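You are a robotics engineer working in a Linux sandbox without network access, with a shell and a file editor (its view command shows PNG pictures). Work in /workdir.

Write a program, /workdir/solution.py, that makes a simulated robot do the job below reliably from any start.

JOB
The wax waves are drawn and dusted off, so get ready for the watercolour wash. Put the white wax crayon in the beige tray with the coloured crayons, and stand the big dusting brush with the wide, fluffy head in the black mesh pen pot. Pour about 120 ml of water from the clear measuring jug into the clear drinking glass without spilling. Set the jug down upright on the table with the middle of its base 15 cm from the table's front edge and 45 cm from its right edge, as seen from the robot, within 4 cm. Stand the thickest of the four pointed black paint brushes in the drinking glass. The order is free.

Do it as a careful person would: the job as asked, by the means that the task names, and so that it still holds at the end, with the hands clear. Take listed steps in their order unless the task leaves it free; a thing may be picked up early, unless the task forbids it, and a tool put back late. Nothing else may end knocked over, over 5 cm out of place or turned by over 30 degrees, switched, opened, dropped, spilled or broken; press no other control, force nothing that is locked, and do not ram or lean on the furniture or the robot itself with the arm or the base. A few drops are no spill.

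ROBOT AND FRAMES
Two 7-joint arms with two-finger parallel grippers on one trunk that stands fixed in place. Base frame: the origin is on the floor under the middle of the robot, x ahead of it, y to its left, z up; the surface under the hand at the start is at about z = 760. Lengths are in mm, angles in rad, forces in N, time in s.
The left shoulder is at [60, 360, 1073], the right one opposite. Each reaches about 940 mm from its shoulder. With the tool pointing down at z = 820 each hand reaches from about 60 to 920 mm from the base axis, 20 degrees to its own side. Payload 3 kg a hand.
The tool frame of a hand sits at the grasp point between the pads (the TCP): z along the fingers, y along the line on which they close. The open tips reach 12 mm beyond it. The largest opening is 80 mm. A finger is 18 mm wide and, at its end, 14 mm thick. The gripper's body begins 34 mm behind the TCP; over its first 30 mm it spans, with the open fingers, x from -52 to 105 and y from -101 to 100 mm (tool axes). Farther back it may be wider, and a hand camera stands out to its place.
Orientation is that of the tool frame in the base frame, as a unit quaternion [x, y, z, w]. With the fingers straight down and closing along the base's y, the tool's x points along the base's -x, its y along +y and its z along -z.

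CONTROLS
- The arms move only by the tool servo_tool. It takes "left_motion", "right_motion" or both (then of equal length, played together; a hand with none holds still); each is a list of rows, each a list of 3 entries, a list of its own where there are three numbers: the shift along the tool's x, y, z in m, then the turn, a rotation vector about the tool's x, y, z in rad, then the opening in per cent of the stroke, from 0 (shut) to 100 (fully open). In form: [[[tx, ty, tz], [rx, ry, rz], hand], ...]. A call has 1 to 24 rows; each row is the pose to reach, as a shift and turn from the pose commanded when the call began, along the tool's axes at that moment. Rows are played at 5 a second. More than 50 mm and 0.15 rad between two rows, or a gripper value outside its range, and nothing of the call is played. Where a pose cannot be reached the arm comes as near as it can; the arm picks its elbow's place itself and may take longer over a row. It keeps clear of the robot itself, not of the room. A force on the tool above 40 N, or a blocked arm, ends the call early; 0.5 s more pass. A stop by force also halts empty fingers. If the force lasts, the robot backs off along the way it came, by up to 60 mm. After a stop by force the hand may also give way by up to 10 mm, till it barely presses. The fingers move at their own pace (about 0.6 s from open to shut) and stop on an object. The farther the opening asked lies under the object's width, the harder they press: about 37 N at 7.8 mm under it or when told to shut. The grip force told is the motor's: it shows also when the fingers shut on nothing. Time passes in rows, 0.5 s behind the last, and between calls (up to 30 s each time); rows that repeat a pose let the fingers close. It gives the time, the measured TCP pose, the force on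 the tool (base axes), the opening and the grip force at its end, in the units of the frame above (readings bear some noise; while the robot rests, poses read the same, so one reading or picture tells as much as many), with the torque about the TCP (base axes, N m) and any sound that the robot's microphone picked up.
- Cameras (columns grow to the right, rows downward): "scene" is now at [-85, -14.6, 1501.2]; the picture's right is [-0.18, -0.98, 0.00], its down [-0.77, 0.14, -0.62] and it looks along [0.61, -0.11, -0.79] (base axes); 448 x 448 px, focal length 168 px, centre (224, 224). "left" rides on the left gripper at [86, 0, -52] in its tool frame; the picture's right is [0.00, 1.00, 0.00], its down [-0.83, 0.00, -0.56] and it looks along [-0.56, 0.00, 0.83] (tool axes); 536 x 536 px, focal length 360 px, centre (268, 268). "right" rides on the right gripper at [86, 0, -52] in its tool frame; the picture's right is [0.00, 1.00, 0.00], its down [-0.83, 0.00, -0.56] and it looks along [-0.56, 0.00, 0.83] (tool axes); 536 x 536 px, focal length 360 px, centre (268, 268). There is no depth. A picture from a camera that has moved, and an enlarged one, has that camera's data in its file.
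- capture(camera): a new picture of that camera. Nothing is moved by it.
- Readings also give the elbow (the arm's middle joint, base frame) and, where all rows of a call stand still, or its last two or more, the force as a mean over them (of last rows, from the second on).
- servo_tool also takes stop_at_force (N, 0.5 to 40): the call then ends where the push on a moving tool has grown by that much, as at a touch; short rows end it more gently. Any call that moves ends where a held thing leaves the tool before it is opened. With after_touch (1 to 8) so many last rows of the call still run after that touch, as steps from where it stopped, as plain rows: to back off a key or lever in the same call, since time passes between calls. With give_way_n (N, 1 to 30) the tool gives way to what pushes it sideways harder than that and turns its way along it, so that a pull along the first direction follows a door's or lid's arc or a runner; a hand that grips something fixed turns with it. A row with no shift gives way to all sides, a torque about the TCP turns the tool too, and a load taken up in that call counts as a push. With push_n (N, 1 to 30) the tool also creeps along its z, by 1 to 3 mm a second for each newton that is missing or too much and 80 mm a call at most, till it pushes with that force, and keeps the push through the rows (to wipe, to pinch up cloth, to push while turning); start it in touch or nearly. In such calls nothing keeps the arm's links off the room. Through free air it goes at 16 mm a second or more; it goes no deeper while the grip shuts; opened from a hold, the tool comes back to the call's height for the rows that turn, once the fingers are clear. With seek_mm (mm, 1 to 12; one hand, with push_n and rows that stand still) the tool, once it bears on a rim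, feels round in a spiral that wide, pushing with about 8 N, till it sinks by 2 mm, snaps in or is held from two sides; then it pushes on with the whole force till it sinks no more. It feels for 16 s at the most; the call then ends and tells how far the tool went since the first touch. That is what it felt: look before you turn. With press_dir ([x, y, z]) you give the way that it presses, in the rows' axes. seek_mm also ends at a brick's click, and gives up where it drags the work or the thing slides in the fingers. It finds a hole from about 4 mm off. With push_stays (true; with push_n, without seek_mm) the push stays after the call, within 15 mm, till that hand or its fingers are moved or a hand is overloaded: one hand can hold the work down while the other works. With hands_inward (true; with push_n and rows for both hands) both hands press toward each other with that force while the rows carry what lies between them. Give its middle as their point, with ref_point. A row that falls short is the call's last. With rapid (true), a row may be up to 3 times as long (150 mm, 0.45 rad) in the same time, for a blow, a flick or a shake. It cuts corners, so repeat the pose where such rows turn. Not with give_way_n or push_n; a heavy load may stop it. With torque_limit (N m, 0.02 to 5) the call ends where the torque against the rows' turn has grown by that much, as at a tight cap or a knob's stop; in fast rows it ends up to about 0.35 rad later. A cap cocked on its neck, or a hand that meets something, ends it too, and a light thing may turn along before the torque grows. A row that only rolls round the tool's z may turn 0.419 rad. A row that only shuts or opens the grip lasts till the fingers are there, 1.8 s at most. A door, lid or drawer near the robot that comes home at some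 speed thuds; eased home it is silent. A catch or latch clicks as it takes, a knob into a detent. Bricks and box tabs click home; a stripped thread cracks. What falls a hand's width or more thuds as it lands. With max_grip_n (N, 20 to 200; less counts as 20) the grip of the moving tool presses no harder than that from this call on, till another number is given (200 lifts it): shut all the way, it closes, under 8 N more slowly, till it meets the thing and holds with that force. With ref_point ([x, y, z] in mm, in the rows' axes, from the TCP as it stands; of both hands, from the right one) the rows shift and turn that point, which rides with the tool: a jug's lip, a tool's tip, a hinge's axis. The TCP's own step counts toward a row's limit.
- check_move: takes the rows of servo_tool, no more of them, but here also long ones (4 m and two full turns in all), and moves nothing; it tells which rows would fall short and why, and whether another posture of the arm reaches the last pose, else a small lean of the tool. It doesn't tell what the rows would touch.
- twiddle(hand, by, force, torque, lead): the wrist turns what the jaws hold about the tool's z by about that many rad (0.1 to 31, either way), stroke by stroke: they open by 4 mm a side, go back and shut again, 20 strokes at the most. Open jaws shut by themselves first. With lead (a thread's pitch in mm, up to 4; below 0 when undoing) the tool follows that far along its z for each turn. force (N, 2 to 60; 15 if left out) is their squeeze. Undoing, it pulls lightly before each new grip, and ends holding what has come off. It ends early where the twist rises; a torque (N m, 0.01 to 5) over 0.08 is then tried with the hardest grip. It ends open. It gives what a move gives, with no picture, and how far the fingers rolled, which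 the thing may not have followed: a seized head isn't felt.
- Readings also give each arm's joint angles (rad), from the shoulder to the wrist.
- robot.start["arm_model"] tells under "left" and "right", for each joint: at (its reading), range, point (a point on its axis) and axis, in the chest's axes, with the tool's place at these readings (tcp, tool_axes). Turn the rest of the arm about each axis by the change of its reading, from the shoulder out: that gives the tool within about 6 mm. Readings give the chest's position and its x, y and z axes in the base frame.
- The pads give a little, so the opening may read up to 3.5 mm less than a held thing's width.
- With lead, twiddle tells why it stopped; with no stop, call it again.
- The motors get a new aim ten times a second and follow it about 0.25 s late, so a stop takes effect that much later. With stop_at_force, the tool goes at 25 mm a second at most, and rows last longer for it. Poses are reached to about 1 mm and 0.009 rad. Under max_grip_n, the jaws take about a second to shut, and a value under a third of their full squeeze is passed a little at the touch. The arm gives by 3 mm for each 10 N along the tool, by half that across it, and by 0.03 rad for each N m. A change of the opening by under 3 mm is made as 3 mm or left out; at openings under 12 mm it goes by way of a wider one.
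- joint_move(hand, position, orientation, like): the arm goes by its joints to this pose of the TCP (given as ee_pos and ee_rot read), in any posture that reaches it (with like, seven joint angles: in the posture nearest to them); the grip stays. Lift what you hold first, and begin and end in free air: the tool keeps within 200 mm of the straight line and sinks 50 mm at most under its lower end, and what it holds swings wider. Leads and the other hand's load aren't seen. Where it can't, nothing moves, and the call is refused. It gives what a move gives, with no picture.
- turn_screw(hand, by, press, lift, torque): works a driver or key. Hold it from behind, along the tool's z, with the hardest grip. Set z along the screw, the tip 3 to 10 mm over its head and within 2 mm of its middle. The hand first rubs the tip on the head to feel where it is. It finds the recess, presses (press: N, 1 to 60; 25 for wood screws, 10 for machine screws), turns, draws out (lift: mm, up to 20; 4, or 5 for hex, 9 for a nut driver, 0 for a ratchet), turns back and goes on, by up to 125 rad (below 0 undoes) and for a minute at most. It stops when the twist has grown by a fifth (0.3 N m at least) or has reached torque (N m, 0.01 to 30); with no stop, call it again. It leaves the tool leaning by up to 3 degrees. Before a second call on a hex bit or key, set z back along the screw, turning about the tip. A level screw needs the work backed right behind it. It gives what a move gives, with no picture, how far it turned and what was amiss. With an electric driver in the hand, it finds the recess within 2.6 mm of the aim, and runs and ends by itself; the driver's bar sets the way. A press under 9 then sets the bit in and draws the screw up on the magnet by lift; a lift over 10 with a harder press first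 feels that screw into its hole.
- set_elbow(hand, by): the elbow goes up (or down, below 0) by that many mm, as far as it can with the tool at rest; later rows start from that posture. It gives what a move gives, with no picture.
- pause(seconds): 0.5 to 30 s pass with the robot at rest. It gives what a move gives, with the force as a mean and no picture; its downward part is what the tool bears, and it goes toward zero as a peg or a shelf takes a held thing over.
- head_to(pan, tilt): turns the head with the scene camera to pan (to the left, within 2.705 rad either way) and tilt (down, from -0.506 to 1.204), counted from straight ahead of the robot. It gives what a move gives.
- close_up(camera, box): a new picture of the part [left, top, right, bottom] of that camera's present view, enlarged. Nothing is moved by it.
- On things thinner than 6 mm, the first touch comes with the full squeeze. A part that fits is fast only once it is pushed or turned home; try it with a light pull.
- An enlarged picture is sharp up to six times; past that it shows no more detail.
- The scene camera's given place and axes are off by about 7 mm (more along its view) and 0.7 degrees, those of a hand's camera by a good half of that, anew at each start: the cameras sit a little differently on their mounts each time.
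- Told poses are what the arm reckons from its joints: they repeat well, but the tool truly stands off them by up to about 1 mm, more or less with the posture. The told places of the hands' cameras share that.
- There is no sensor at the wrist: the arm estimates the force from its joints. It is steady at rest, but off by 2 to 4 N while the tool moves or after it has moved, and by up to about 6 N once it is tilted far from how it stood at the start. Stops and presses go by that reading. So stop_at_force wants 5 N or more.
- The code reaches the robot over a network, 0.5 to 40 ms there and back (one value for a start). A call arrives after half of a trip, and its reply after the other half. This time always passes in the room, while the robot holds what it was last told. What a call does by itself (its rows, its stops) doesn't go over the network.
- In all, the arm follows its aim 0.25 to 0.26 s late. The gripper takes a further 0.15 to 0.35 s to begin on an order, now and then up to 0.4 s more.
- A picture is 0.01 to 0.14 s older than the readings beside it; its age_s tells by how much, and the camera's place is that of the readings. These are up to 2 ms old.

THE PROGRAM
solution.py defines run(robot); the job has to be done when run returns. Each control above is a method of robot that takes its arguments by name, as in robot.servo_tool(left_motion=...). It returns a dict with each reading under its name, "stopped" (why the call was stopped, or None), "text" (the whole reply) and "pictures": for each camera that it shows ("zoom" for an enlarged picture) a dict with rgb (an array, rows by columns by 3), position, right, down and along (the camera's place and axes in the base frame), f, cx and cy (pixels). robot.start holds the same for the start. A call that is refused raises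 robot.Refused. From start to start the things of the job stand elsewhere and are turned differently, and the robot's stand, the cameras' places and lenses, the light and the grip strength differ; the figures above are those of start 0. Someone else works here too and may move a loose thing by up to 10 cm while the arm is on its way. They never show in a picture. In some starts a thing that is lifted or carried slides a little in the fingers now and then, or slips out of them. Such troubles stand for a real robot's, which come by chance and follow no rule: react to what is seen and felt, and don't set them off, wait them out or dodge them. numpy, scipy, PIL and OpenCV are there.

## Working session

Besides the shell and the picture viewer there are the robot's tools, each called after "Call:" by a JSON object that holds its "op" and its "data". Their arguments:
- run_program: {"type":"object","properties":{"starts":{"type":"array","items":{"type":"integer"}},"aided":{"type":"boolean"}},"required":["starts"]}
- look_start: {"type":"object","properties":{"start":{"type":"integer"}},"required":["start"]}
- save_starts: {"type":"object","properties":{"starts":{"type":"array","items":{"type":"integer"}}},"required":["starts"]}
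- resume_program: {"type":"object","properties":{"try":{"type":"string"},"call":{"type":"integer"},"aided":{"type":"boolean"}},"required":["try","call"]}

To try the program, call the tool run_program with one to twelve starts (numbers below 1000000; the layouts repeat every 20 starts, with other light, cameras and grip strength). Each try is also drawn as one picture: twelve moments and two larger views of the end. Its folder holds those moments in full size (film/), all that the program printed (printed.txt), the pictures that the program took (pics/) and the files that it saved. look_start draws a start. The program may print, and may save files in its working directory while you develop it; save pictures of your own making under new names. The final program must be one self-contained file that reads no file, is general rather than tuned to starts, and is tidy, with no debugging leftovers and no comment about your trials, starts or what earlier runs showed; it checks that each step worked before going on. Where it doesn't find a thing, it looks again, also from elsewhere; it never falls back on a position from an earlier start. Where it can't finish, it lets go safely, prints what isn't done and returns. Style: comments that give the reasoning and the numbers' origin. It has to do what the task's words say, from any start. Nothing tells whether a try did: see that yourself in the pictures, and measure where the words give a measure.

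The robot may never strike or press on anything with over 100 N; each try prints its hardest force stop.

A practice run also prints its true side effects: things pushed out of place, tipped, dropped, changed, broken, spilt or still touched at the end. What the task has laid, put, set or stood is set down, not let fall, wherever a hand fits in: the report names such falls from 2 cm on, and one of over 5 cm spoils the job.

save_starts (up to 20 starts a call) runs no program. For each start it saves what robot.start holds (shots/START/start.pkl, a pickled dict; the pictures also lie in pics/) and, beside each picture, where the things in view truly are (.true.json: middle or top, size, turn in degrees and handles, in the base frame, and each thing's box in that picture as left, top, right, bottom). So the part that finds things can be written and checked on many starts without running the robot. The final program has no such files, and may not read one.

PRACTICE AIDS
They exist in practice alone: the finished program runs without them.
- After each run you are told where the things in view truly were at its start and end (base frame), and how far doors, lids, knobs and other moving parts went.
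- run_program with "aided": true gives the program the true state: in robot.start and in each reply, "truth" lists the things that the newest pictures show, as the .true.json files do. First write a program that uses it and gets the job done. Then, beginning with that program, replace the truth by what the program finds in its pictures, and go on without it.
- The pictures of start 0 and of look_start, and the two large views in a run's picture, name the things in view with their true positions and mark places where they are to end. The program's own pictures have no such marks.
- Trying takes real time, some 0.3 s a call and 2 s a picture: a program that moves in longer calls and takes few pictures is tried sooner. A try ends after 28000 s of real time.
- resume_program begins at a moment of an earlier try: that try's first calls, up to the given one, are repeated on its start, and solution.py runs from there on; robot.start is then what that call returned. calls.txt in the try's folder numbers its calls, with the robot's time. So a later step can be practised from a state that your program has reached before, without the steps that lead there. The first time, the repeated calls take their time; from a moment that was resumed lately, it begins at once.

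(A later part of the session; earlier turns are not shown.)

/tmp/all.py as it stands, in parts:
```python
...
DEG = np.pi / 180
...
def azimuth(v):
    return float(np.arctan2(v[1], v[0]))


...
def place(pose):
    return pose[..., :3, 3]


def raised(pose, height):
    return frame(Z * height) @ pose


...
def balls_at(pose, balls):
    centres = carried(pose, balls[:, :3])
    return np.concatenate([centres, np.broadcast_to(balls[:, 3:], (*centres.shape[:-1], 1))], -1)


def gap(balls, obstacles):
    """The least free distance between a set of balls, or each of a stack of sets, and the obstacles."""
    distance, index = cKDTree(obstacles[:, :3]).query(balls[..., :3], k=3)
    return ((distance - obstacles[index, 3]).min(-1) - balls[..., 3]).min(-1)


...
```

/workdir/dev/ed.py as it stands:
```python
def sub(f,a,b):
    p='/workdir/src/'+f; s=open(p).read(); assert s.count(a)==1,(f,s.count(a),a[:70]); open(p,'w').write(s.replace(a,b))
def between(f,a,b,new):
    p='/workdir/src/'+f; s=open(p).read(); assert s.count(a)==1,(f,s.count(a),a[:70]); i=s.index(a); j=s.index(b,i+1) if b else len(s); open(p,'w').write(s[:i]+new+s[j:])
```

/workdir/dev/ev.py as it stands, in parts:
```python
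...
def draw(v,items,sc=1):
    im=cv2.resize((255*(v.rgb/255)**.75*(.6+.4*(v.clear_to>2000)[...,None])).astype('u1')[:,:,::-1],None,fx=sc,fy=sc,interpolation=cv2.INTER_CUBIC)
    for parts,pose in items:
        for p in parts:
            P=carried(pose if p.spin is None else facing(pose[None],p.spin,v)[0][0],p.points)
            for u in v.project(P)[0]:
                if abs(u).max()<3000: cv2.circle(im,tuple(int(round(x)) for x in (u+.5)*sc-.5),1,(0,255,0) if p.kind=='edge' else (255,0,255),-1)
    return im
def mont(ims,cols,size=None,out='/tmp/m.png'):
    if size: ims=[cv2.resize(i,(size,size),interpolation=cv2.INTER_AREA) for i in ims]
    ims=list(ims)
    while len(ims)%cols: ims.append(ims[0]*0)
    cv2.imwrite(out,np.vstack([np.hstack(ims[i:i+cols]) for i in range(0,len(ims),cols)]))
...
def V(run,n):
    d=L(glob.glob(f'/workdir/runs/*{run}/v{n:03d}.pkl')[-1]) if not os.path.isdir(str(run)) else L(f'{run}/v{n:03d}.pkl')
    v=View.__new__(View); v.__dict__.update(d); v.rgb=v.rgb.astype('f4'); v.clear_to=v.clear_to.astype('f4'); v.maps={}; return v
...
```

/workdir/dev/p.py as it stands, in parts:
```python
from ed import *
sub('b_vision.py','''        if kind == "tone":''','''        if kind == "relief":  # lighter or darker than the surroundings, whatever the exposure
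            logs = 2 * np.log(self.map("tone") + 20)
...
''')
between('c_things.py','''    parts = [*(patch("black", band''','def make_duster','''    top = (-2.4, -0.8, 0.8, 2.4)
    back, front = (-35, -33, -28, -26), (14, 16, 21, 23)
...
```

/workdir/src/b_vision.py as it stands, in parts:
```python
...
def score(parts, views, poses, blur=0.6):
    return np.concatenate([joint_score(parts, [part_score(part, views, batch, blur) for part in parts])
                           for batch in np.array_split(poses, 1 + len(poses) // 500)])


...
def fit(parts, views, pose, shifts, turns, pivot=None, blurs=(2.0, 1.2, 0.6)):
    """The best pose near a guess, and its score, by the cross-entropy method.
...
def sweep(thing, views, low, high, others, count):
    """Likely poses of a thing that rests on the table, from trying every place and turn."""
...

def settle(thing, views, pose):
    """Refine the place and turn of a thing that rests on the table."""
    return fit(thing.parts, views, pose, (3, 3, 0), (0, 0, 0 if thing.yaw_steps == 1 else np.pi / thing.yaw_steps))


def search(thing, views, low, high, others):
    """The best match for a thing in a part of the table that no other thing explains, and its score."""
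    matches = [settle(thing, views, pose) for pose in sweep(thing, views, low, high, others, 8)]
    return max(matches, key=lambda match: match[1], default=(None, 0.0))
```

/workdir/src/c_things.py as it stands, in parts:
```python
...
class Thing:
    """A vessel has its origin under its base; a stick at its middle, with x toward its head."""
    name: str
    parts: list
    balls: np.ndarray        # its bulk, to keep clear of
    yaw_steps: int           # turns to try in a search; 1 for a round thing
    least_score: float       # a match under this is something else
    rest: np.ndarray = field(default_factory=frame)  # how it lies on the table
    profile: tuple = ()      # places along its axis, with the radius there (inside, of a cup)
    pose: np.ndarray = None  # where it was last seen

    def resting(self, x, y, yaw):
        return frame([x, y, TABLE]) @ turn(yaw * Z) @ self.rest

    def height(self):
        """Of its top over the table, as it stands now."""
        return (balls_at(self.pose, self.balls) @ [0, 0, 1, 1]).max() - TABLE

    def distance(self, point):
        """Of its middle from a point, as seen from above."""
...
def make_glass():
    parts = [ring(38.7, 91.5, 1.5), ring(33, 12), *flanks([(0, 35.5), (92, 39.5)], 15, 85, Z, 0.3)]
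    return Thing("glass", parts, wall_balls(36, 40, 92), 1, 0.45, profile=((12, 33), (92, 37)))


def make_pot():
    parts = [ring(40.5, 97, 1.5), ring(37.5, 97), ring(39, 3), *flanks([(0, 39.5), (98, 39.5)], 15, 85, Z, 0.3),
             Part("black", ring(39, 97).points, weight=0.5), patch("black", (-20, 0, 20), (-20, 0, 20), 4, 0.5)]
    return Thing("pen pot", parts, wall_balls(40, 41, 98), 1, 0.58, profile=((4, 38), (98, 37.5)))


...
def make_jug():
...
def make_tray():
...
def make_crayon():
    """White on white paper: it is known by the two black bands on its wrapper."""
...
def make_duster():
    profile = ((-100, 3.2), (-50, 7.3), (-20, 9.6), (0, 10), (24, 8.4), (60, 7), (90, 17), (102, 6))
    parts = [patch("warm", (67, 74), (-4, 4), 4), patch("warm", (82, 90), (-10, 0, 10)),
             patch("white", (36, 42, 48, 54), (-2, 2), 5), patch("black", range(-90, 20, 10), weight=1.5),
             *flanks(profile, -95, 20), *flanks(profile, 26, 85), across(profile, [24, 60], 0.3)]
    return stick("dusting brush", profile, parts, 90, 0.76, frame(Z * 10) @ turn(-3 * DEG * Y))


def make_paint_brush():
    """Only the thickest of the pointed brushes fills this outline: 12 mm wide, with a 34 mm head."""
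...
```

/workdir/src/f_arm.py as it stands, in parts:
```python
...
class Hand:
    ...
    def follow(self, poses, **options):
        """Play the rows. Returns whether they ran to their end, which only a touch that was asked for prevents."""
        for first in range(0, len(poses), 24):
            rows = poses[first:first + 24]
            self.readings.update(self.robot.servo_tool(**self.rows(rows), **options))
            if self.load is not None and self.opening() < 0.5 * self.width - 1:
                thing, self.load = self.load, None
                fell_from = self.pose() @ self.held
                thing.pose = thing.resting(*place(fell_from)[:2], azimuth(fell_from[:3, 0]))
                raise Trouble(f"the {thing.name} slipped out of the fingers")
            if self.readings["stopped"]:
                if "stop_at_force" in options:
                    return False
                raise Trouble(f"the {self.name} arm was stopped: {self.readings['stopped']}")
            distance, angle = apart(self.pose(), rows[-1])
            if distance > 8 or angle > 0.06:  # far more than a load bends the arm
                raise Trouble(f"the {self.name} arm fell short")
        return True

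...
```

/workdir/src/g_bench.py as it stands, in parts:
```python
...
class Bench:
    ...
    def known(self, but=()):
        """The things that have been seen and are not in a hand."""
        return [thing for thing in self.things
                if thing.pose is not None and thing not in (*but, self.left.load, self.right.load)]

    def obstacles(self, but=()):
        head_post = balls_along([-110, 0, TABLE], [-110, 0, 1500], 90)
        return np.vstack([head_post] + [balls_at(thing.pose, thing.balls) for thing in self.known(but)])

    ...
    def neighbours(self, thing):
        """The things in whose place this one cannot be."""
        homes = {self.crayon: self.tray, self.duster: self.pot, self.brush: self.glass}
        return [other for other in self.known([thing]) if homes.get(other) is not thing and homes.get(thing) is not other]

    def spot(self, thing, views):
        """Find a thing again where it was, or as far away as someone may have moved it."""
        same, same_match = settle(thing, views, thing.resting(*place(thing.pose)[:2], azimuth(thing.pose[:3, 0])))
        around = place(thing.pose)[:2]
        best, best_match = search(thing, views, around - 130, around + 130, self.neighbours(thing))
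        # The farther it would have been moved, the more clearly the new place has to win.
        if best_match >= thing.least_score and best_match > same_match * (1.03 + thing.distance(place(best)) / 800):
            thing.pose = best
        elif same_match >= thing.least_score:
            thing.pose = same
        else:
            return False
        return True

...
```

```bash
cd /workdir; cat src/a_geometry.py
```

```text
"""Get a craft table ready for a watercolour wash with a two-armed robot.

The white crayon goes into its tray, the dusting brush into the pen pot, 120 ml of
water from the jug into the glass, the jug to its place, the thick brush into the glass.

Every thing is found by fitting a small model of its outline and colours to the
pictures. It is looked at again just before the hand gets there, and once more
afterwards. While one hand holds something, the camera of the other watches it.

Units are mm, rad and N. A pose is a 4 x 4 matrix, in the base frame unless said
otherwise. The sizes of the things were measured in enlarged pictures.
"""
import copy
import functools
import itertools
from dataclasses import dataclass, field, replace

import cv2
import numpy as np
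from scipy.optimize import least_squares
from scipy.spatial import cKDTree
from scipy.spatial.transform import Rotation

TABLE = 760.0  # height of the table top
DEG = np.pi / 180
X, Y, Z = np.eye(3)


# ------------------------------------------------------------------ geometry

def unit(v):
    return v / np.maximum(np.linalg.norm(v, axis=-1, keepdims=True), 1e-9)


def heading(angle):
    """The level unit vector(s) at this azimuth."""
    return np.stack([np.cos(angle), np.sin(angle), np.zeros_like(angle, float)], -1)


def azimuth(v):
    return float(np.arctan2(v[1], v[0]))


def nearest_turn(angle, to=0.0):
    """The same direction as angle, within half a turn of another one."""
    return to + (angle - to + np.pi) % (2 * np.pi) - np.pi


def frame(at=(0, 0, 0), axes=None):
    pose = np.eye(4)
    pose[:3, 3] = at
    if axes is not None:
        pose[:3, :3] = axes
    return pose


def turn(rotation_vector):
    return frame(axes=cv2.Rodrigues(np.asarray(rotation_vector, float))[0])


def rotation_of(pose):
    return Rotation.from_matrix(pose[:3, :3]).as_rotvec()


def inverse(pose):
    return frame(-pose[:3, :3].T @ pose[:3, 3], pose[:3, :3].T)


def place(pose):
    return pose[..., :3, 3]


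def raised(pose, height):
    return frame(Z * height) @ pose


def carried(pose, points):
    """Points of a thing's own frame, for one pose or a stack of poses."""
    return points @ np.swapaxes(pose[..., :3, :3], -1, -2) + pose[..., None, :3, 3]


def apart(a, b):
    """Distance and angle between two poses."""
    return np.linalg.norm(place(a) - place(b)), np.linalg.norm(rotation_of(inverse(a) @ b))


def ramp(value, low, high):
    return np.clip((value - low) / (high - low), 0, 1)


def balls_along(a, b, radius, spacing=None):
    """A rod from a to b as rows of x, y, z and radius."""
    a, b = np.asarray(a, float), np.asarray(b, float)
    count = int(np.ceil(np.linalg.norm(b - a) / (spacing or radius))) + 1
    return np.column_stack([np.linspace(a, b, count), np.full(count, float(radius))])


def balls_at(pose, balls):
    centres = carried(pose, balls[:, :3])
    return np.concatenate([centres, np.broadcast_to(balls[:, 3:], (*centres.shape[:-1], 1))], -1)


def gap(balls, obstacles):
    """The least free distance between a set of balls, or each of a stack of sets, and the obstacles."""
    distance, index = cKDTree(obstacles[:, :3]).query(balls[..., :3], k=3)
    return ((distance - obstacles[index, 3]).min(-1) - balls[..., 3]).min(-1)


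def lowest(balls):
    """The height of their underside over the table."""
    return (balls[..., 2] - balls[..., 3]).min(-1) - TABLE


# ------------------------------------------------------------------ the hand's shape

SIDE = {"left": 1, "right": -1}
CAMERA = frame([86, 0, -52]) @ turn(-34.16 * DEG * Y) @ turn(90 * DEG * Z)  # in the tool frame
DOWN = turn(np.pi * X)  # the fingers straight down, the tool's x along x
WRIST = 207  # from the TCP back to the level of the wrist's joints


def finger_balls(opening):
    """The fingers are 18 x 14 mm at the tip and twice as thick at the root."""
    return np.array([[x, side * (opening / 2 + out), z, r]
                     for side in (-1, 1) for x in (-3, 3)
                     for z, out, r in ((4, 6, 7.5), (-4, 6.5, 7.5), (-16, 14, 10), (-27, 19, 12))])


# The gripper's flat body, the wrist, the camera on its stalk, and the block on the other side.
PALM_BALLS = np.vstack([*(balls_along([0, -81, z], [0, 81, z], 23) for z in (-54, -72, -90)),
                        balls_along([0, 0, -140], [0, 0, -WRIST - 30], 52, 30),
                        balls_along([30, 0, -100], [80, 0, -80], 20), [[97, 0, -66, 27]],
                        balls_along([-38, 0, -56], [-38, 0, -74], 19)])


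def hand_balls(*openings):
    return np.vstack([*map(finger_balls, openings), PALM_BALLS])


def swing_and_yaw(pose):
    """Split a tool pose's turn into a yaw with the fingers straight down, and a swing from there."""
    axis = np.cross(-Z, pose[:3, 2])
    swing = unit(axis) * np.arctan2(np.linalg.norm(axis), -pose[2, 2])
    return swing, azimuth((turn(-swing) @ pose)[:3, 0])


def looking_at(target, distance, bearing, elevation):
    """The tool pose that puts the hand's camera at this bearing and elevation from a point."""
    outward = heading(bearing) * np.cos(elevation) + Z * np.sin(elevation)
    right = heading(bearing - np.pi / 2)
    return frame(target + outward * distance,
                 np.column_stack([right, np.cross(right, outward), -outward])) @ inverse(CAMERA)
```

```bash
cd /workdir/runs; awk '{print}' 022_start11/calls.txt | grep -n -i 'stop' | head; grep -E '^ *(1[0-9][0-9]|2[0-9][0-9])' 022_start11/calls.txt | awk '{ if ($0 ~ /(29[0-9]|30[0-9]|31[0-9])\.[0-9]/) print }' | cut -c1-200 | head -30; echo; grep -v '\] table' 022_start1/log.txt | cut -c1-190 | head -50
```

```text
148 290.8 s servo_tool
149 291.2 s check_move
150 296.5 s servo_tool
151 299.1 s servo_tool
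152 304.4 s servo_tool
153 306.9 s servo_tool
154 307.9 s servo_tool
155 308.5 s check_move
156 313.2 s servo_tool
157 316.1 s servo_tool
158 316.2 s check_move

[57|26] survey 7 (271.9,-697.6,760.0 y0 t0)
[163|68] best left 104 (1.6, 0) 104 (735.5,112.8,860.4 y-87 t35) [0.1 0.7 0.1 1.6 0.8 0.8 1.3]
[165|68] spot white crayon [7] True (735.2,105.0,767.0 y93 t0) same 0.97 other 0.82
[182|79] felt left 4.8 (734.6,112.3,779.0 y-87 t35) [0.2, -0.4, 1.7]
[185|80] just_moved white crayon 8 False
[193|83] took white crayon left (734.8,112.2,780.2 y-87 t35) at [ 7. -0. 13.] width 7.3 41.4
[210|92] INJECT slip white crayon (488.1,290.4,934.1 y103 t0)
[215|96] TROUBLE the white crayon slipped out of the fingers
[232|108] best left 514 (7.0, 0) 1 (500.0,256.6,860.3 y121 t35) [ 0.1  0.3  0.2  2.2 -0.5  1.2 -0.3]
[241|112] best right 118 (5.5, 0) 18 (244.1,64.3,1088.9 y-135 t21) [ 0.1 -0.8  1.   2.5  0.8  0.9 -0.2]
[244|112] spot glass [10] True (386.8,224.3,760.0 y0 t0) same 0.86 other 0.34
[244|112] spot pen pot [10] True (539.6,341.2,760.0 y0 t0) same 0.89 other 0
[247|112] spot white crayon [11] True (488.1,290.6,767.0 y103 t0) same 0.94 other 0.73
[268|123] just_moved white crayon 12 False
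[270|124] TROUBLE the left arm was stopped: stopped in row 1 (left hand): the force on the tool passed its limit at 40 N (the readings are from after the stop); the commanded pose is now the
[287|134] best left 514 (7.0, 0) 1 (498.2,256.6,859.7 y120 t35) [ 0.1  0.3  0.2  2.2 -0.5  1.2 -0.3]
[295|140] best right 118 (5.4, 0) 18 (246.2,63.7,1089.3 y-135 t21) [ 0.1 -0.8  1.   2.5  0.8  0.9 -0.2]
[296|140] spot glass [13] True (385.9,222.4,760.0 y0 t0) same 0.82 other 0.35
[297|140] spot pen pot [13] True (539.4,340.9,760.0 y0 t0) same 0.89 other 0
[299|140] spot white crayon [14] True (477.3,287.5,767.0 y126 t0) same 0.57 other 0.97
[308|146] best left None None 2 (498.6,256.7,860.1 y120 t35) [ 0.1  0.3  0.2  2.2 -0.5  1.2 -0.4]
[315|150] best right None None 0 (402.6,-559.3,1148.9 y-180 t0) [-0.5 -0.5 -0.   2.4 -0.   1.3 -0.5]
[326|156] best left 516 (10.4, 2) 4 (492.1,255.5,859.8 y126 t35) [ 0.1  0.3  0.2  2.2 -0.4  1.2 -0.3]
[333|161] best right 118 (5.4, 0) 19 (243.3,61.7,1088.5 y-135 t21) [ 0.1 -0.8  1.   2.5  0.8  0.9 -0.2]
[334|161] spot glass [15] True (386.0,222.6,760.0 y0 t0) same 0.87 other 0.38
[335|161] spot pen pot [15] True (540.0,340.5,760.0 y0 t0) same 0.87 other 0.33
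[337|161] spot white crayon [16] True (476.9,287.5,767.0 y126 t0) same 0.96 other 0.73
[351|172] just_moved white crayon 17 False
[358|175] took white crayon left (492.7,255.4,780.2 y126 t35) at [-35.  -0.  13.] width 7.3 41.1
[369|180] best left 126 (14.7, 0) 8 (502.7,180.7,895.2 y126 t35) [ 0.2  0.4  0.3  2.  -0.3  1.3 -0.2]
[407|203] best left 80 (1.7, 0) 21 (489.8,199.7,860.5 y126 t35) [ 0.2  0.4  0.3  2.1 -0.4  1.2 -0.2]
[414|208] best right 121 (5.0, 0) 14 (309.8,13.4,1089.2 y-120 t21) [ 0.2 -0.6  0.7  2.6  0.7  0.8 -0.6]
[415|208] spot glass [19] True (386.8,222.3,760.0 y0 t0) same 0.64 other 0.44
[415|208] spot pen pot [19] True (539.2,340.2,760.0 y0 t0) same 0.98 other 0.44
[418|208] spot white crayon [20] True (482.5,210.5,767.0 y127 t0) same 0.96 other 0.71
[431|218] just_moved white crayon 21 False
[438|222] took white crayon left (489.3,201.5,780.2 y127 t35) at [-11.  -0.  13.] width 7.6 41.0
[469|239] best left 0 (1.0, 0) 4 (374.5,384.2,860.1 y-72 t35) [ 0.  -0.1 -0.3  2.9  1.1  0.7  0.6]
[477|243] best right 60 (1.4, 0) 46 (499.0,216.0,1029.3 y-60 t11) [ 0.3  0.7  0.8  1.4 -0.3  1.2 -1. ]
[479|243] spot tray [23] True (394.9,394.7,760.0 y-124 t0) same 0.94 other 0.73
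[481|243] hold crayon 24 [ 0. -0. -0.] [-1.5  0.  -1. ]
[498|252] spot tray [25] True (394.7,394.9,760.0 y-123 t0) same 0.73 other 0.55
[512|260] spot tray [26, 27] True (394.7,397.1,760.0 y-124 t0) same 0.84 other 0.59
[513|260] spot white crayon [26] True (379.6,370.6,767.0 y-72 t0) same 0.95 other 0.76
[541|278] best left 108 (6.6, 0) 19 (295.4,31.4,855.1 y113 t0) [-0.5 -1.2  1.6  2.6  1.4  1.2 -1.1]
[546|283] best right 57 (1.3, 0) 76 (421.4,-159.3,1097.9 y-75 t6) [-0.1 -0.5  0.5  2.4  0.4  1.2 -1.6]
[548|283] spot glass [28] True (387.4,223.2,760.0 y0 t0) same 0.56 other 0.37
[548|283] spot jug [28] True (369.0,-194.5,760.0 y4 t0) same 0.69 other 0.27
[550|283] spot dusting brush [29] True (313.3,-12.5,770.0 y113 t3) same 0.85 other 0.54
[561|293] just_moved dusting brush 30 False
```

View /workdir/runs/022_start7/film.png

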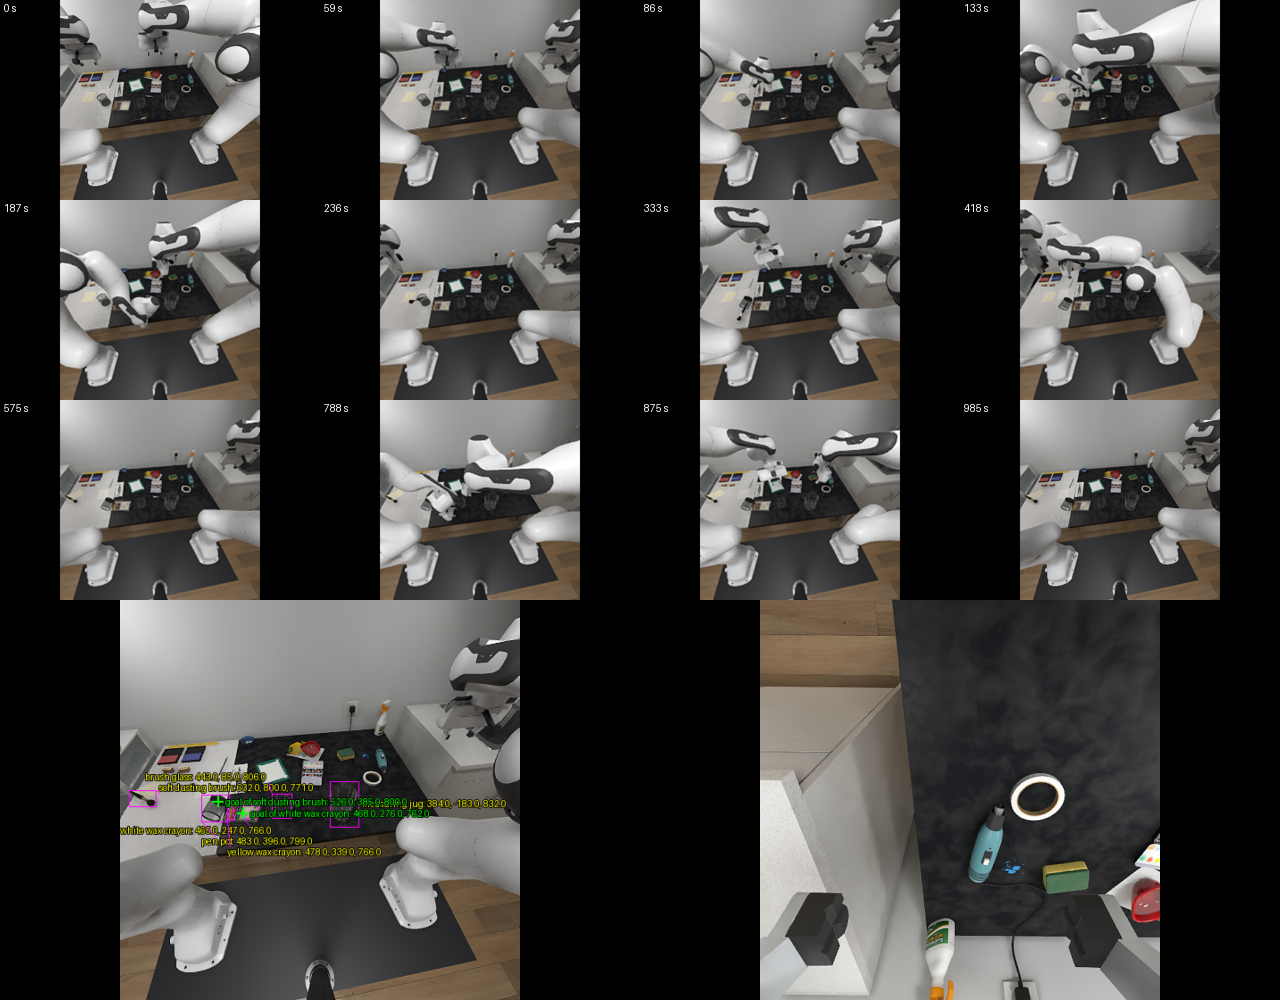

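```bash
cd /workdir/dev; cat > /tmp/a.py <<'E'
from ev import *
ims=[draw(V('022_start7',n),[]) for n in (24,25,32,33,34)]+[draw(V('022_start1',n),[]) for n in (11,12,14)]+[draw(V('022_start11',30),[])]
mont(ims,3,440)
E
cp /tmp/a.py a.py; python a.py; cat ../runs/022_start11/calls.txt | head -3
```

```text
1 0.1 s check_move
2 2.4 s servo_tool
3 2.4 s capture
```

View /tmp/m.png

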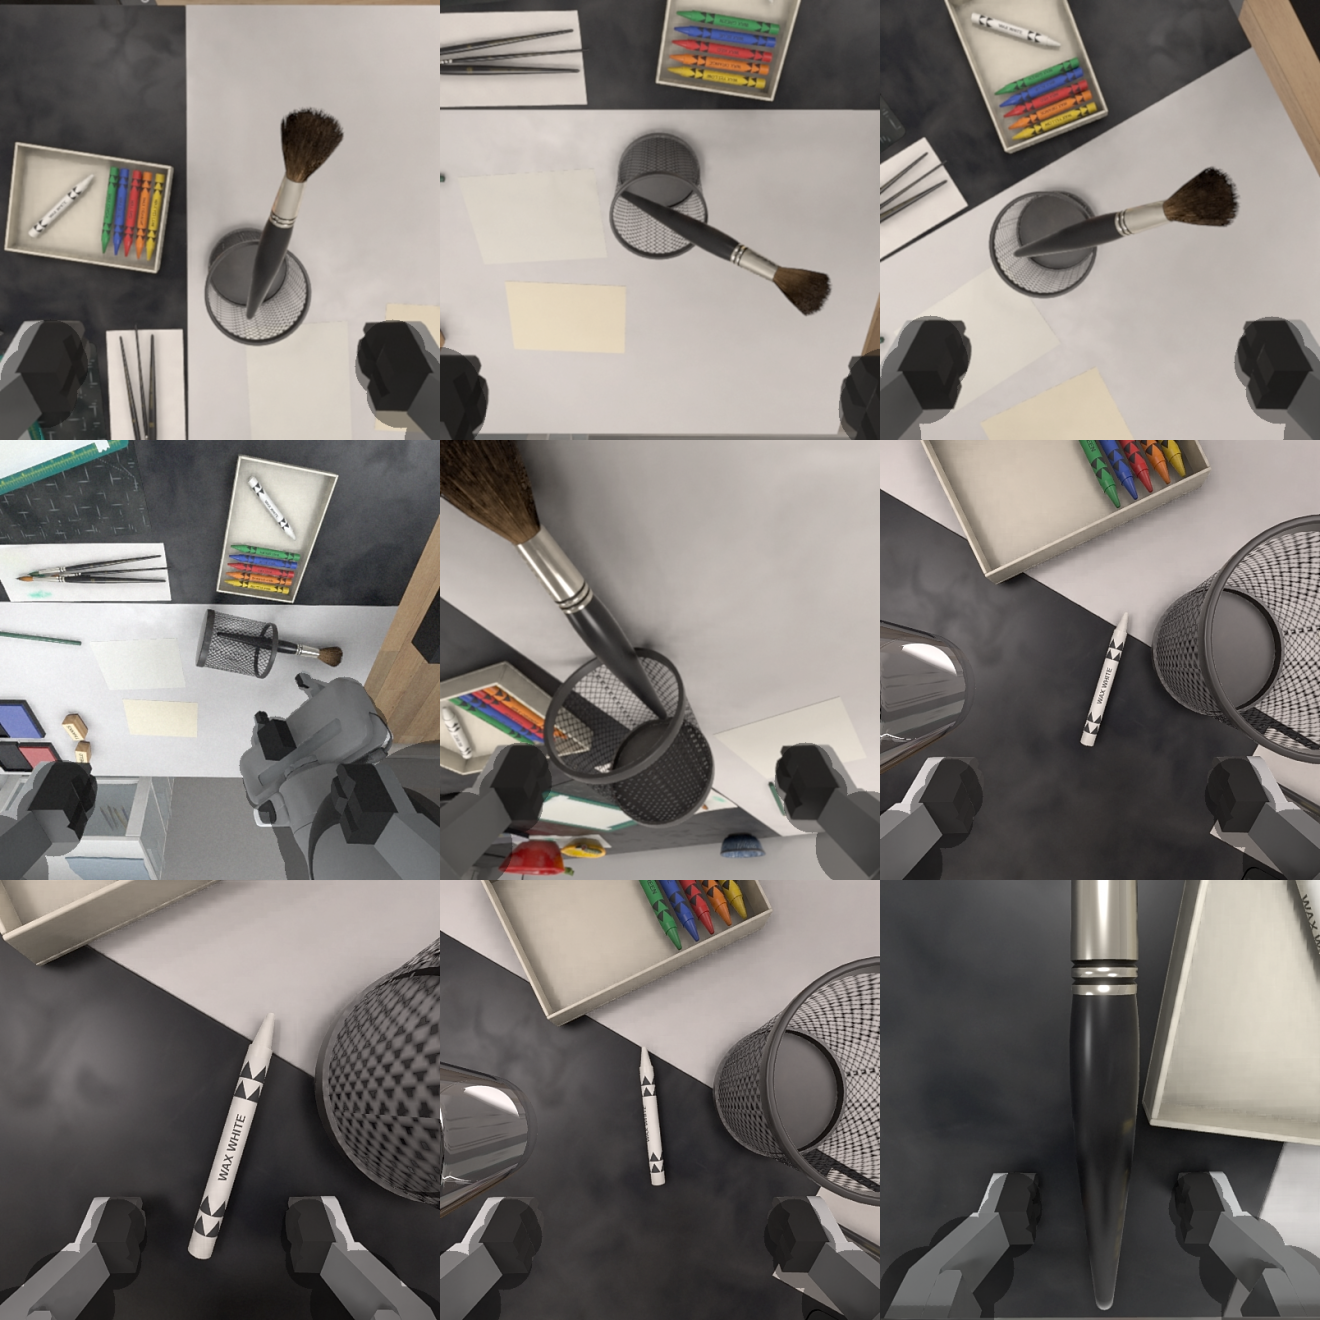

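```bash
cd /workdir/runs; grep -A14 'INJECT slip dust' 022_start1/log.txt | cut -c1-130; for s in 5 14; do echo == $s; grep -A11 'INJECT' 022_start$s/log.txt | grep -v ' best ' | cut -c1-130; done
```

```text
[584|308] INJECT slip dusting brush (569.4,354.2,983.1 y32 t67)
[589|311] TROUBLE the dusting brush slipped out of the fingers
[611|326] best left 39 (-2.5, 0) 126 (435.1,313.0,1131.1 y-165 t4) [-1.4 -1.2  0.9  2.3  0.9  1.8 -0.5]
[613|326] spot pen pot [31] True (539.4,342.0,760.0 y0 t0) same 0.71 other 0.33
[613|326] standing 31 False 0.38 (569.7,353.7,770.0 y32 t3)
[619|331] best left 51 (-1.8, 0) 126 (511.4,235.3,1131.1 y-105 t4) [-1.5 -1.4  1.   2.1  1.1  2.   0.7]
[620|331] spot pen pot [32] True (539.9,341.6,760.0 y0 t0) same 0.80 other 0.36
[620|331] standing 32 False 0.38 (569.7,353.7,770.0 y32 t3)
[629|338] best left 21 (-2.6, 0) 126 (510.8,444.5,1130.6 y105 t5) [-1.5 -0.8  1.1  2.2  0.6  1.4 -2. ]
[631|338] spot pen pot [33] True (539.6,344.4,760.0 y0 t0) same 0.75 other 0.36
[631|338] standing 33 False 0.38 (569.7,353.7,770.0 y32 t3)
[635|341] best left 28 (0.1, 0) 251 (575.1,332.1,1031.8 y105 t29) [-1.6 -1.1  1.5  2.1  0.6  1.3 -1.7]
[637|341] spot dusting brush [34] False (569.7,353.7,770.0 y32 t3) same 0.16 other 0.49
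[646|349] best left 34 (-0.5, 0) 119 (544.0,259.3,1011.9 y-105 t1) [-1.5 -1.4  1.3  2.2  1.2  1.7  0.7]
[648|349] spot dusting brush [35] False (569.7,353.7,770.0 y32 t3) same 0.20 other 0.59
== 5
[212|94] INJECT slip white crayon (459.7,258.9,907.4 y118 t1)
[218|98] TROUBLE the white crayon slipped out of the fingers
[226|102] spot white crayon [10] True (458.8,259.3,767.0 y118 t0) same 0.90 other 0.79
[257|118] spot pen pot [11] True (591.1,241.3,760.0 y0 t0) same 0.96 other 0.33
[259|118] spot white crayon [12] True (459.5,259.0,767.0 y118 t0) same 0.93 other 0.84
[279|130] felt left 2.7 (456.0,265.0,775.8 y118 t15) [-0.5, 0.5, 1.7]
[282|130] just_moved white crayon 13 False
[291|135] took white crayon left (456.3,265.0,779.1 y118 t15) at [ 7.  0. 12.] width 7.2 29.4
--
[440|213] INJECT slip dusting brush (523.9,213.8,969.8 y-131 t58)
[445|216] TROUBLE the dusting brush slipped out of the fingers
[475|236] spot dusting brush [23] True (490.3,191.6,770.0 y150 t3) same 0.35 other 0.8
[475|236] TROUBLE no hand can get at the dusting brush
--
[813|432] INJECT slip thick paint brush (513.2,-22.9,937.7 y58 t40)
[820|436] TROUBLE the thick paint brush slipped out of the fingers
[843|448] spot glass [46] True (479.2,-13.8,760.0 y0 t0) same 0.68 other 0.35
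[844|448] standing 46 False 0.66 (513.2,-23.1,766.0 y58 t0)
[853|453] spot glass [47] True (479.2,-13.8,760.0 y0 t0) same 0.62 other 0.22
[853|453] standing 47 False 0.58 (513.2,-23.1,766.0 y58 t0)
[866|460] spot glass [48] True (480.3,-13.4,760.0 y0 t0) same 0.71 other 0.23
[866|460] standing 48 False 0.58 (513.2,-23.1,766.0 y58 t0)
== 14
[209|98] INJECT slip white crayon (596.7,292.6,876.1 y67 t0)
[214|103] TROUBLE the white crayon slipped out of the fingers
[221|107] spot white crayon [11] True (596.1,291.1,767.0 y67 t0) same 0.89 other 0.81
[237|117] spot glass [12] True (404.7,158.4,760.0 y0 t0) same 0.59 other 0.39
[237|117] spot pen pot [12] False (640.3,439.2,760.0 y0 t0) same 0.37 other 0.4
[240|117] spot white crayon [13] True (596.2,291.9,767.0 y67 t0) same 0.88 other 0.82
[259|126] spot pen pot [14] True (641.3,439.9,760.0 y0 t0) same 0.76 other 0.36
--
[440|231] INJECT slip dusting brush (505.9,139.0,919.1 y79 t26)
[445|235] TROUBLE the dusting brush slipped out of the fingers
[469|253] spot glass [27] True (404.5,160.2,760.0 y0 t0) same 0.80 other 0.36
[470|253] spot jug [27] True (615.6,5.8,760.0 y-168 t0) same 0.69 other 0.36
[472|253] spot dusting brush [28] True (510.4,163.9,770.0 y83 t3) same 0.65 other 0.82
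[509|277] spot glass [29] True (404.5,159.6,760.0 y0 t0) same 0.77 other 0.45
--
[950|546] INJECT slip thick paint brush (437.7,182.0,964.7 y86 t51)
[956|549] TROUBLE the thick paint brush slipped out of the fingers
[970|559] spot glass [51] True (404.5,156.8,760.0 y0 t0) same 0.57 other 0.3
[970|559] standing 51 False 0.62 (437.6,182.0,766.0 y86 t0)
[984|569] spot glass [52] True (405.9,157.3,760.0 y0 t0) same 0.54 other 0.23
[985|569] standing 52 False 0.65 (437.6,182.0,766.0 y86 t0)
[995|575] spot glass [53] True (405.4,158.6,760.0 y0 t0) same 0.53 other 0.22
[995|575] standing 53 False 0.59 (437.6,182.0,766.0 y86 t0)
```

```bash
cd /workdir/runs; grep -A60 'INJECT slip dust' 022_start1/log.txt | grep -E 'dusting|survey' | cut -c1-130 | head -14;  grep -A40 'INJECT slip thick' 022_start14/log.txt | grep -E 'thick|survey' | cut -c1-130|head; grep -A40 'INJECT slip thick' 022_start5/log.txt | grep -E 'thick|survey' | cut -c1-130|head -5
cd ../dev; cat > a.py <<'E'
from ev import *
ims=[draw(V('022_start1',n),[]) for n in (34,35,36)]+[draw(V('022_start5',n),[]) for n in (23,24)]+[draw(V('022_start14',n),[]) for n in (54,55,56)]
mont(ims,4,400)
E
python a.py
```

```text
[584|308] INJECT slip dusting brush (569.4,354.2,983.1 y32 t67)
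[589|311] TROUBLE the dusting brush slipped out of the fingers
[637|341] spot dusting brush [34] False (569.7,353.7,770.0 y32 t3) same 0.16 other 0.49
[648|349] spot dusting brush [35] False (569.7,353.7,770.0 y32 t3) same 0.20 other 0.59
[649|349] spot dusting brush [34, 35] False (569.7,353.7,770.0 y32 t3) same 0.17 other 0.51
[706|384] survey 7 (271.9,-697.6,760.0 y0 t0)
[733|398] spot dusting brush [43] False (801.6,-77.1,770.0 y-0 t3) same 0.61 other 0.61
[749|406] spot dusting brush [44] False (801.6,-77.1,770.0 y-0 t3) same 0.67 other 0.57
[750|406] spot dusting brush [43, 44] False (801.6,-77.1,770.0 y-0 t3) same 0.60 other 0.57
[750|406] table dusting brush False (569.7,353.7,770.0 y32 t3) [0.6  0.58 0.57]
[750|406] TROUBLE the dusting brush is nowhere to be seen
[1027|549] spot dusting brush [57] False (569.7,353.7,770.0 y32 t3) same 0.17 other 0.49
[1041|557] spot dusting brush [58] False (569.7,353.7,770.0 y32 t3) same 0.21 other 0.61
[1042|557] spot dusting brush [57, 58] False (569.7,353.7,770.0 y32 t3) same 0.17 other 0.52
[950|546] INJECT slip thick paint brush (437.7,182.0,964.7 y86 t51)
[956|549] TROUBLE the thick paint brush slipped out of the fingers
[1001|578] spot thick paint brush [54] False (437.6,182.0,766.0 y86 t0) same 0.15 other 0.62
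[1013|586] spot thick paint brush [55] False (437.6,182.0,766.0 y86 t0) same 0.14 other 0.59
[1014|586] spot thick paint brush [54, 55] False (437.6,182.0,766.0 y86 t0) same 0.14 other 0.59
[1072|625] survey 7 (369.5,-601.3,760.0 y-0 t0)
[1090|635] spot thick paint brush [63] False (461.3,320.9,766.0 y-67 t0) same 0.60 other 0.63
[1104|644] spot thick paint brush [64] False (461.3,320.9,766.0 y-67 t0) same 0.56 other 0.64
[1104|644] spot thick paint brush [63, 64] False (461.3,320.9,766.0 y-67 t0) same 0.56 other 0.61
[1104|644] table thick paint brush False (437.6,182.0,766.0 y86 t0) [0.61 0.6  0.6 ]
[813|432] INJECT slip thick paint brush (513.2,-22.9,937.7 y58 t40)
[820|436] TROUBLE the thick paint brush slipped out of the fingers
[884|470] spot thick paint brush [49] True (626.6,-38.0,766.0 y54 t0) same 0.15 other 0.91
[884|470] TROUBLE the thick paint brush did not stay in the glass
[920|488] spot thick paint brush [51] True (624.8,-40.1,766.0 y54 t0) same 0.94 other 0.57
```

View /tmp/m.png

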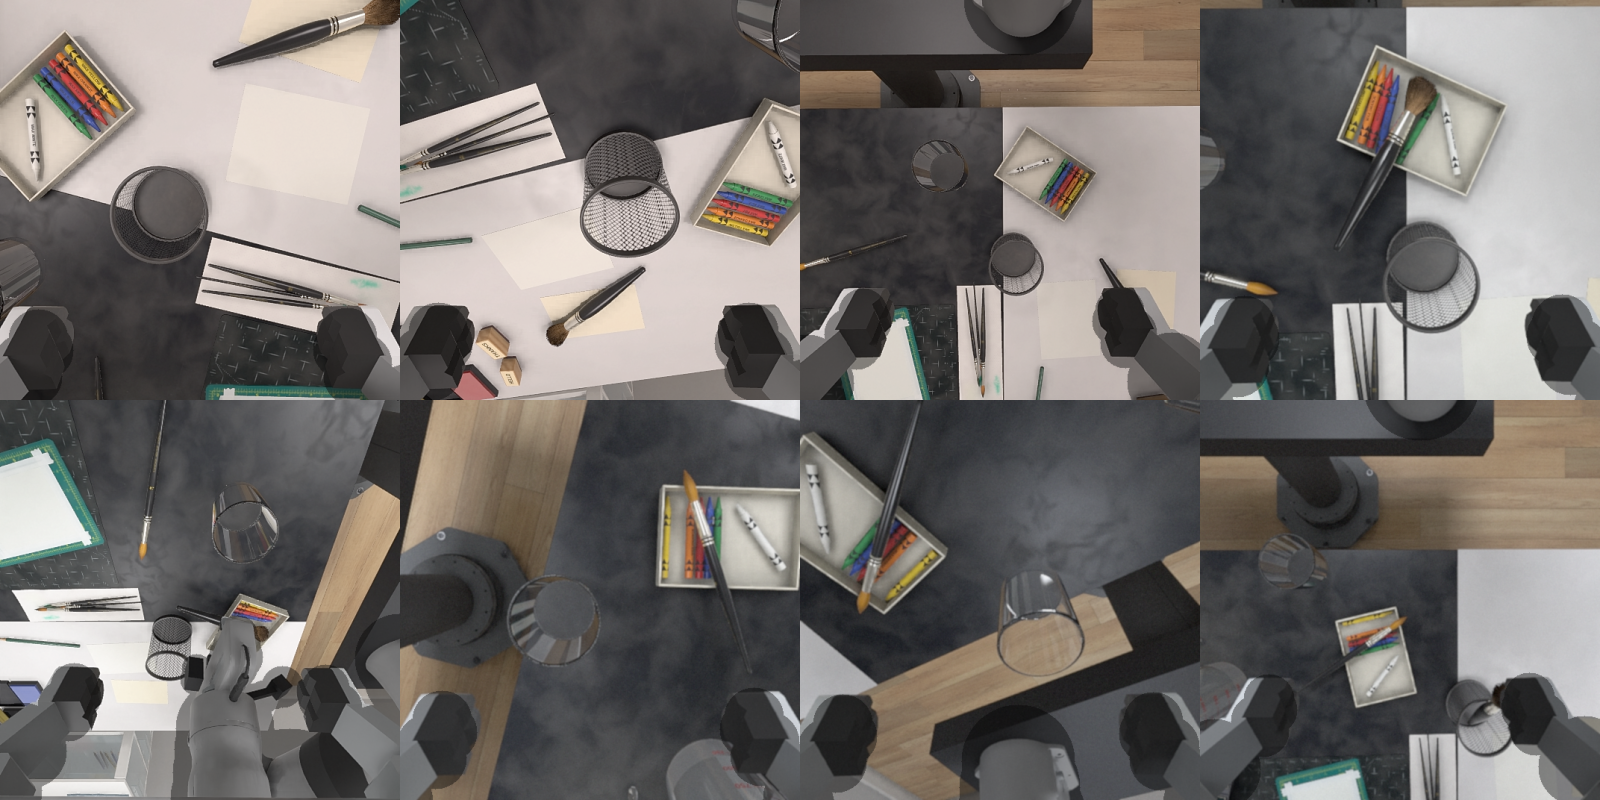

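```bash
cd /workdir/dev; cp -r ../src /tmp/src_022; cat > e1.py <<'E'
from ed import *
between('b_vision.py','def settle(thing, views, pose):',None,'''def settle(thing, views, pose):
    """Refine the place and turn of a thing on the table. One that fell may lie aslant on something else."""
    yaw = 0 if thing.yaw_steps == 1 else np.pi / thing.yaw_steps
    flat, match = fit(thing.parts, views, thing.resting_under(pose), (3, 3, 0), (0, 0, yaw))
    if thing.fallen and pose[2, 3] > flat[2, 3] + 4:
        propped, propped_match = fit(thing.parts, views, pose, (4, 4, 7), (0, 5 * DEG, yaw), pose)
        if propped[2, 3] > flat[2, 3] + 4 and propped_match > 1.03 * match:
            return propped, propped_match
    return flat, match


def search(thing, views, low, high, others):
    """The best match for a thing in a part of the table that no other thing explains, and its score."""
    matches = [settle(thing, views, pose) for lift in ((0, 18) if thing.fallen else (0,))  # the tray's height
               for pose in sweep(replace(thing, rest=raised(thing.rest, lift)), views, low, high, others, 8)]
    return max(matches, key=lambda match: match[1], default=(None, 0.0))
''')
sub('c_things.py','''    pose: np.ndarray = None  # where it was last seen
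''','''    pose: np.ndarray = None  # where it was last seen
    fallen: bool = False     # it was not set down where it is
''')
sub('c_things.py','''    def height(self):''','''    def resting_under(self, pose):
        return self.resting(*place(pose)[:2], azimuth(pose[:3, 0]))

    def leeway(self):
        """How far from its last place it may be: someone moves things by up to 100 mm, and what falls rolls on."""
        return 260 if self.fallen else 130

    def height(self):''')
sub('f_arm.py','''                fell_from = self.pose() @ self.held
                thing.pose = thing.resting(*place(fell_from)[:2], azimuth(fell_from[:3, 0]))
''','''                thing.pose, thing.fallen = thing.resting_under(self.pose() @ self.held), True
''')
sub('g_bench.py','''        return [other for other in self.known([thing]) if homes.get(other) is not thing and homes.get(thing) is not other]
''','''        return [other for other in self.known([thing, homes.get(thing)])
                if homes.get(other) is not thing and not (thing.fallen or other.fallen)]
''')
sub('g_bench.py','''        """Find a thing again where it was, or as far away as someone may have moved it."""
        same, same_match = settle(thing, views, thing.resting(*place(thing.pose)[:2], azimuth(thing.pose[:3, 0])))
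        around = place(thing.pose)[:2]
        best, best_match = search(thing, views, around - 130, around + 130, self.neighbours(thing))
''','''        """Find a thing again where it was, or as far away as it may have got."""
        same, same_match = settle(thing, views, thing.pose)
        around, leeway = place(thing.pose)[:2], thing.leeway()
        best, best_match = search(thing, views, around - leeway, around + leeway, self.neighbours(thing))
''')
E
python e1.py; cat > t15.py <<'E'
from ev import *
class B(Bench):
    def __init__(s):
        s.things=[make_tray(), make_pot(), make_jug(), make_glass(), make_duster(), make_paint_brush(), make_crayon()]
        s.tray, s.pot, s.jug, s.glass, s.duster, s.brush, s.crayon = s.things
        s.left=s.right=type('H',(),{'load':None})
def ps(p): return f'({p[0,3]:.1f},{p[1,3]:.1f},{p[2,3]:.1f} y{azimuth(p[:3,0])/DEG:.0f} t{np.arcsin(p[2,0])/DEG:.0f})'
cases=[('022_start1','duster',[34]),('022_start1','duster',[35]),('022_start5','duster',[23]),('022_start14','brush',[54]),('022_start14','brush',[55]),('022_start14','brush',[54,55]),('022_start7','duster',[24]),
('022_start5','brush',[49]),('022_start5','brush',[51]),('022_start14','duster',[28]),('022_start11','duster',[22]),('022_start11','duster',[29]),('022_start7','crayon',[11]),('022_start5','crayon',[10]),('022_start1','crayon',[11]),('022_start14','crayon',[11])]
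ims=[]
if __name__=='__main__':
  for run,name,ns in cases:
    vs=[V(run,n) for n in ns]; b=B()
    for t in b.things: t.pose=vs[0].poses[t.name]
    t=getattr(b,name); t.fallen=True; t0=time.time(); r=b.spot(t,vs)
    print(run,name,ns,r,ps(t.pose),round(float(score(t.parts,vs,t.pose[None])[0]),2),f'{time.time()-t0:.1f}s',round(float(gap(balls_at(t.pose,t.balls),b.obstacles([t]))),1))
    ims.append(draw(vs[0],[(t.parts,t.pose)]))
  mont(ims[:8],4,400)
E
python t15.py
```

```text
022_start1 duster [34] True (633.2,553.0,770.0 y31 t3) 0.95 2.0s 94.2
022_start1 duster [35] True (633.7,555.2,770.0 y32 t3) 1.03 2.0s 96.1
022_start5 duster [23] True (487.8,194.9,788.1 y152 t-3) 0.91 2.0s -2.9
022_start14 brush [54] True (552.4,240.2,779.3 y129 t12) 0.96 2.1s -5.4
022_start14 brush [55] True (554.8,233.7,783.3 y126 t5) 0.85 2.1s -0.9
022_start14 brush [54, 55] True (551.3,238.7,784.0 y124 t-1) 0.89 3.2s -0.2
022_start7 duster [24] True (500.1,463.4,770.0 y163 t3) 0.86 2.0s -9.4
022_start5 brush [49] True (626.6,-38.1,766.0 y54 t0) 0.91 2.1s 91.4
022_start5 brush [51] True (624.8,-40.1,766.0 y54 t0) 0.94 2.1s 91.6
022_start14 duster [28] True (509.2,164.0,770.0 y81 t3) 0.85 2.0s -11.5
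022_start11 duster [22] True (474.7,195.9,770.0 y-170 t3) 0.86 1.9s 7.6
022_start11 duster [29] True (476.1,205.1,770.0 y-173 t3) 0.76 2.0s -0.3
022_start7 crayon [11] True (606.0,261.1,767.0 y110 t0) 0.84 2.2s 42.9
022_start5 crayon [10] True (458.8,259.3,767.0 y118 t0) 0.9 2.2s 10.9
022_start1 crayon [11] True (488.1,290.6,767.0 y103 t0) 0.94 2.2s 17.3
022_start14 crayon [11] True (596.1,291.1,767.0 y67 t0) 0.89 2.2s 9.1
```

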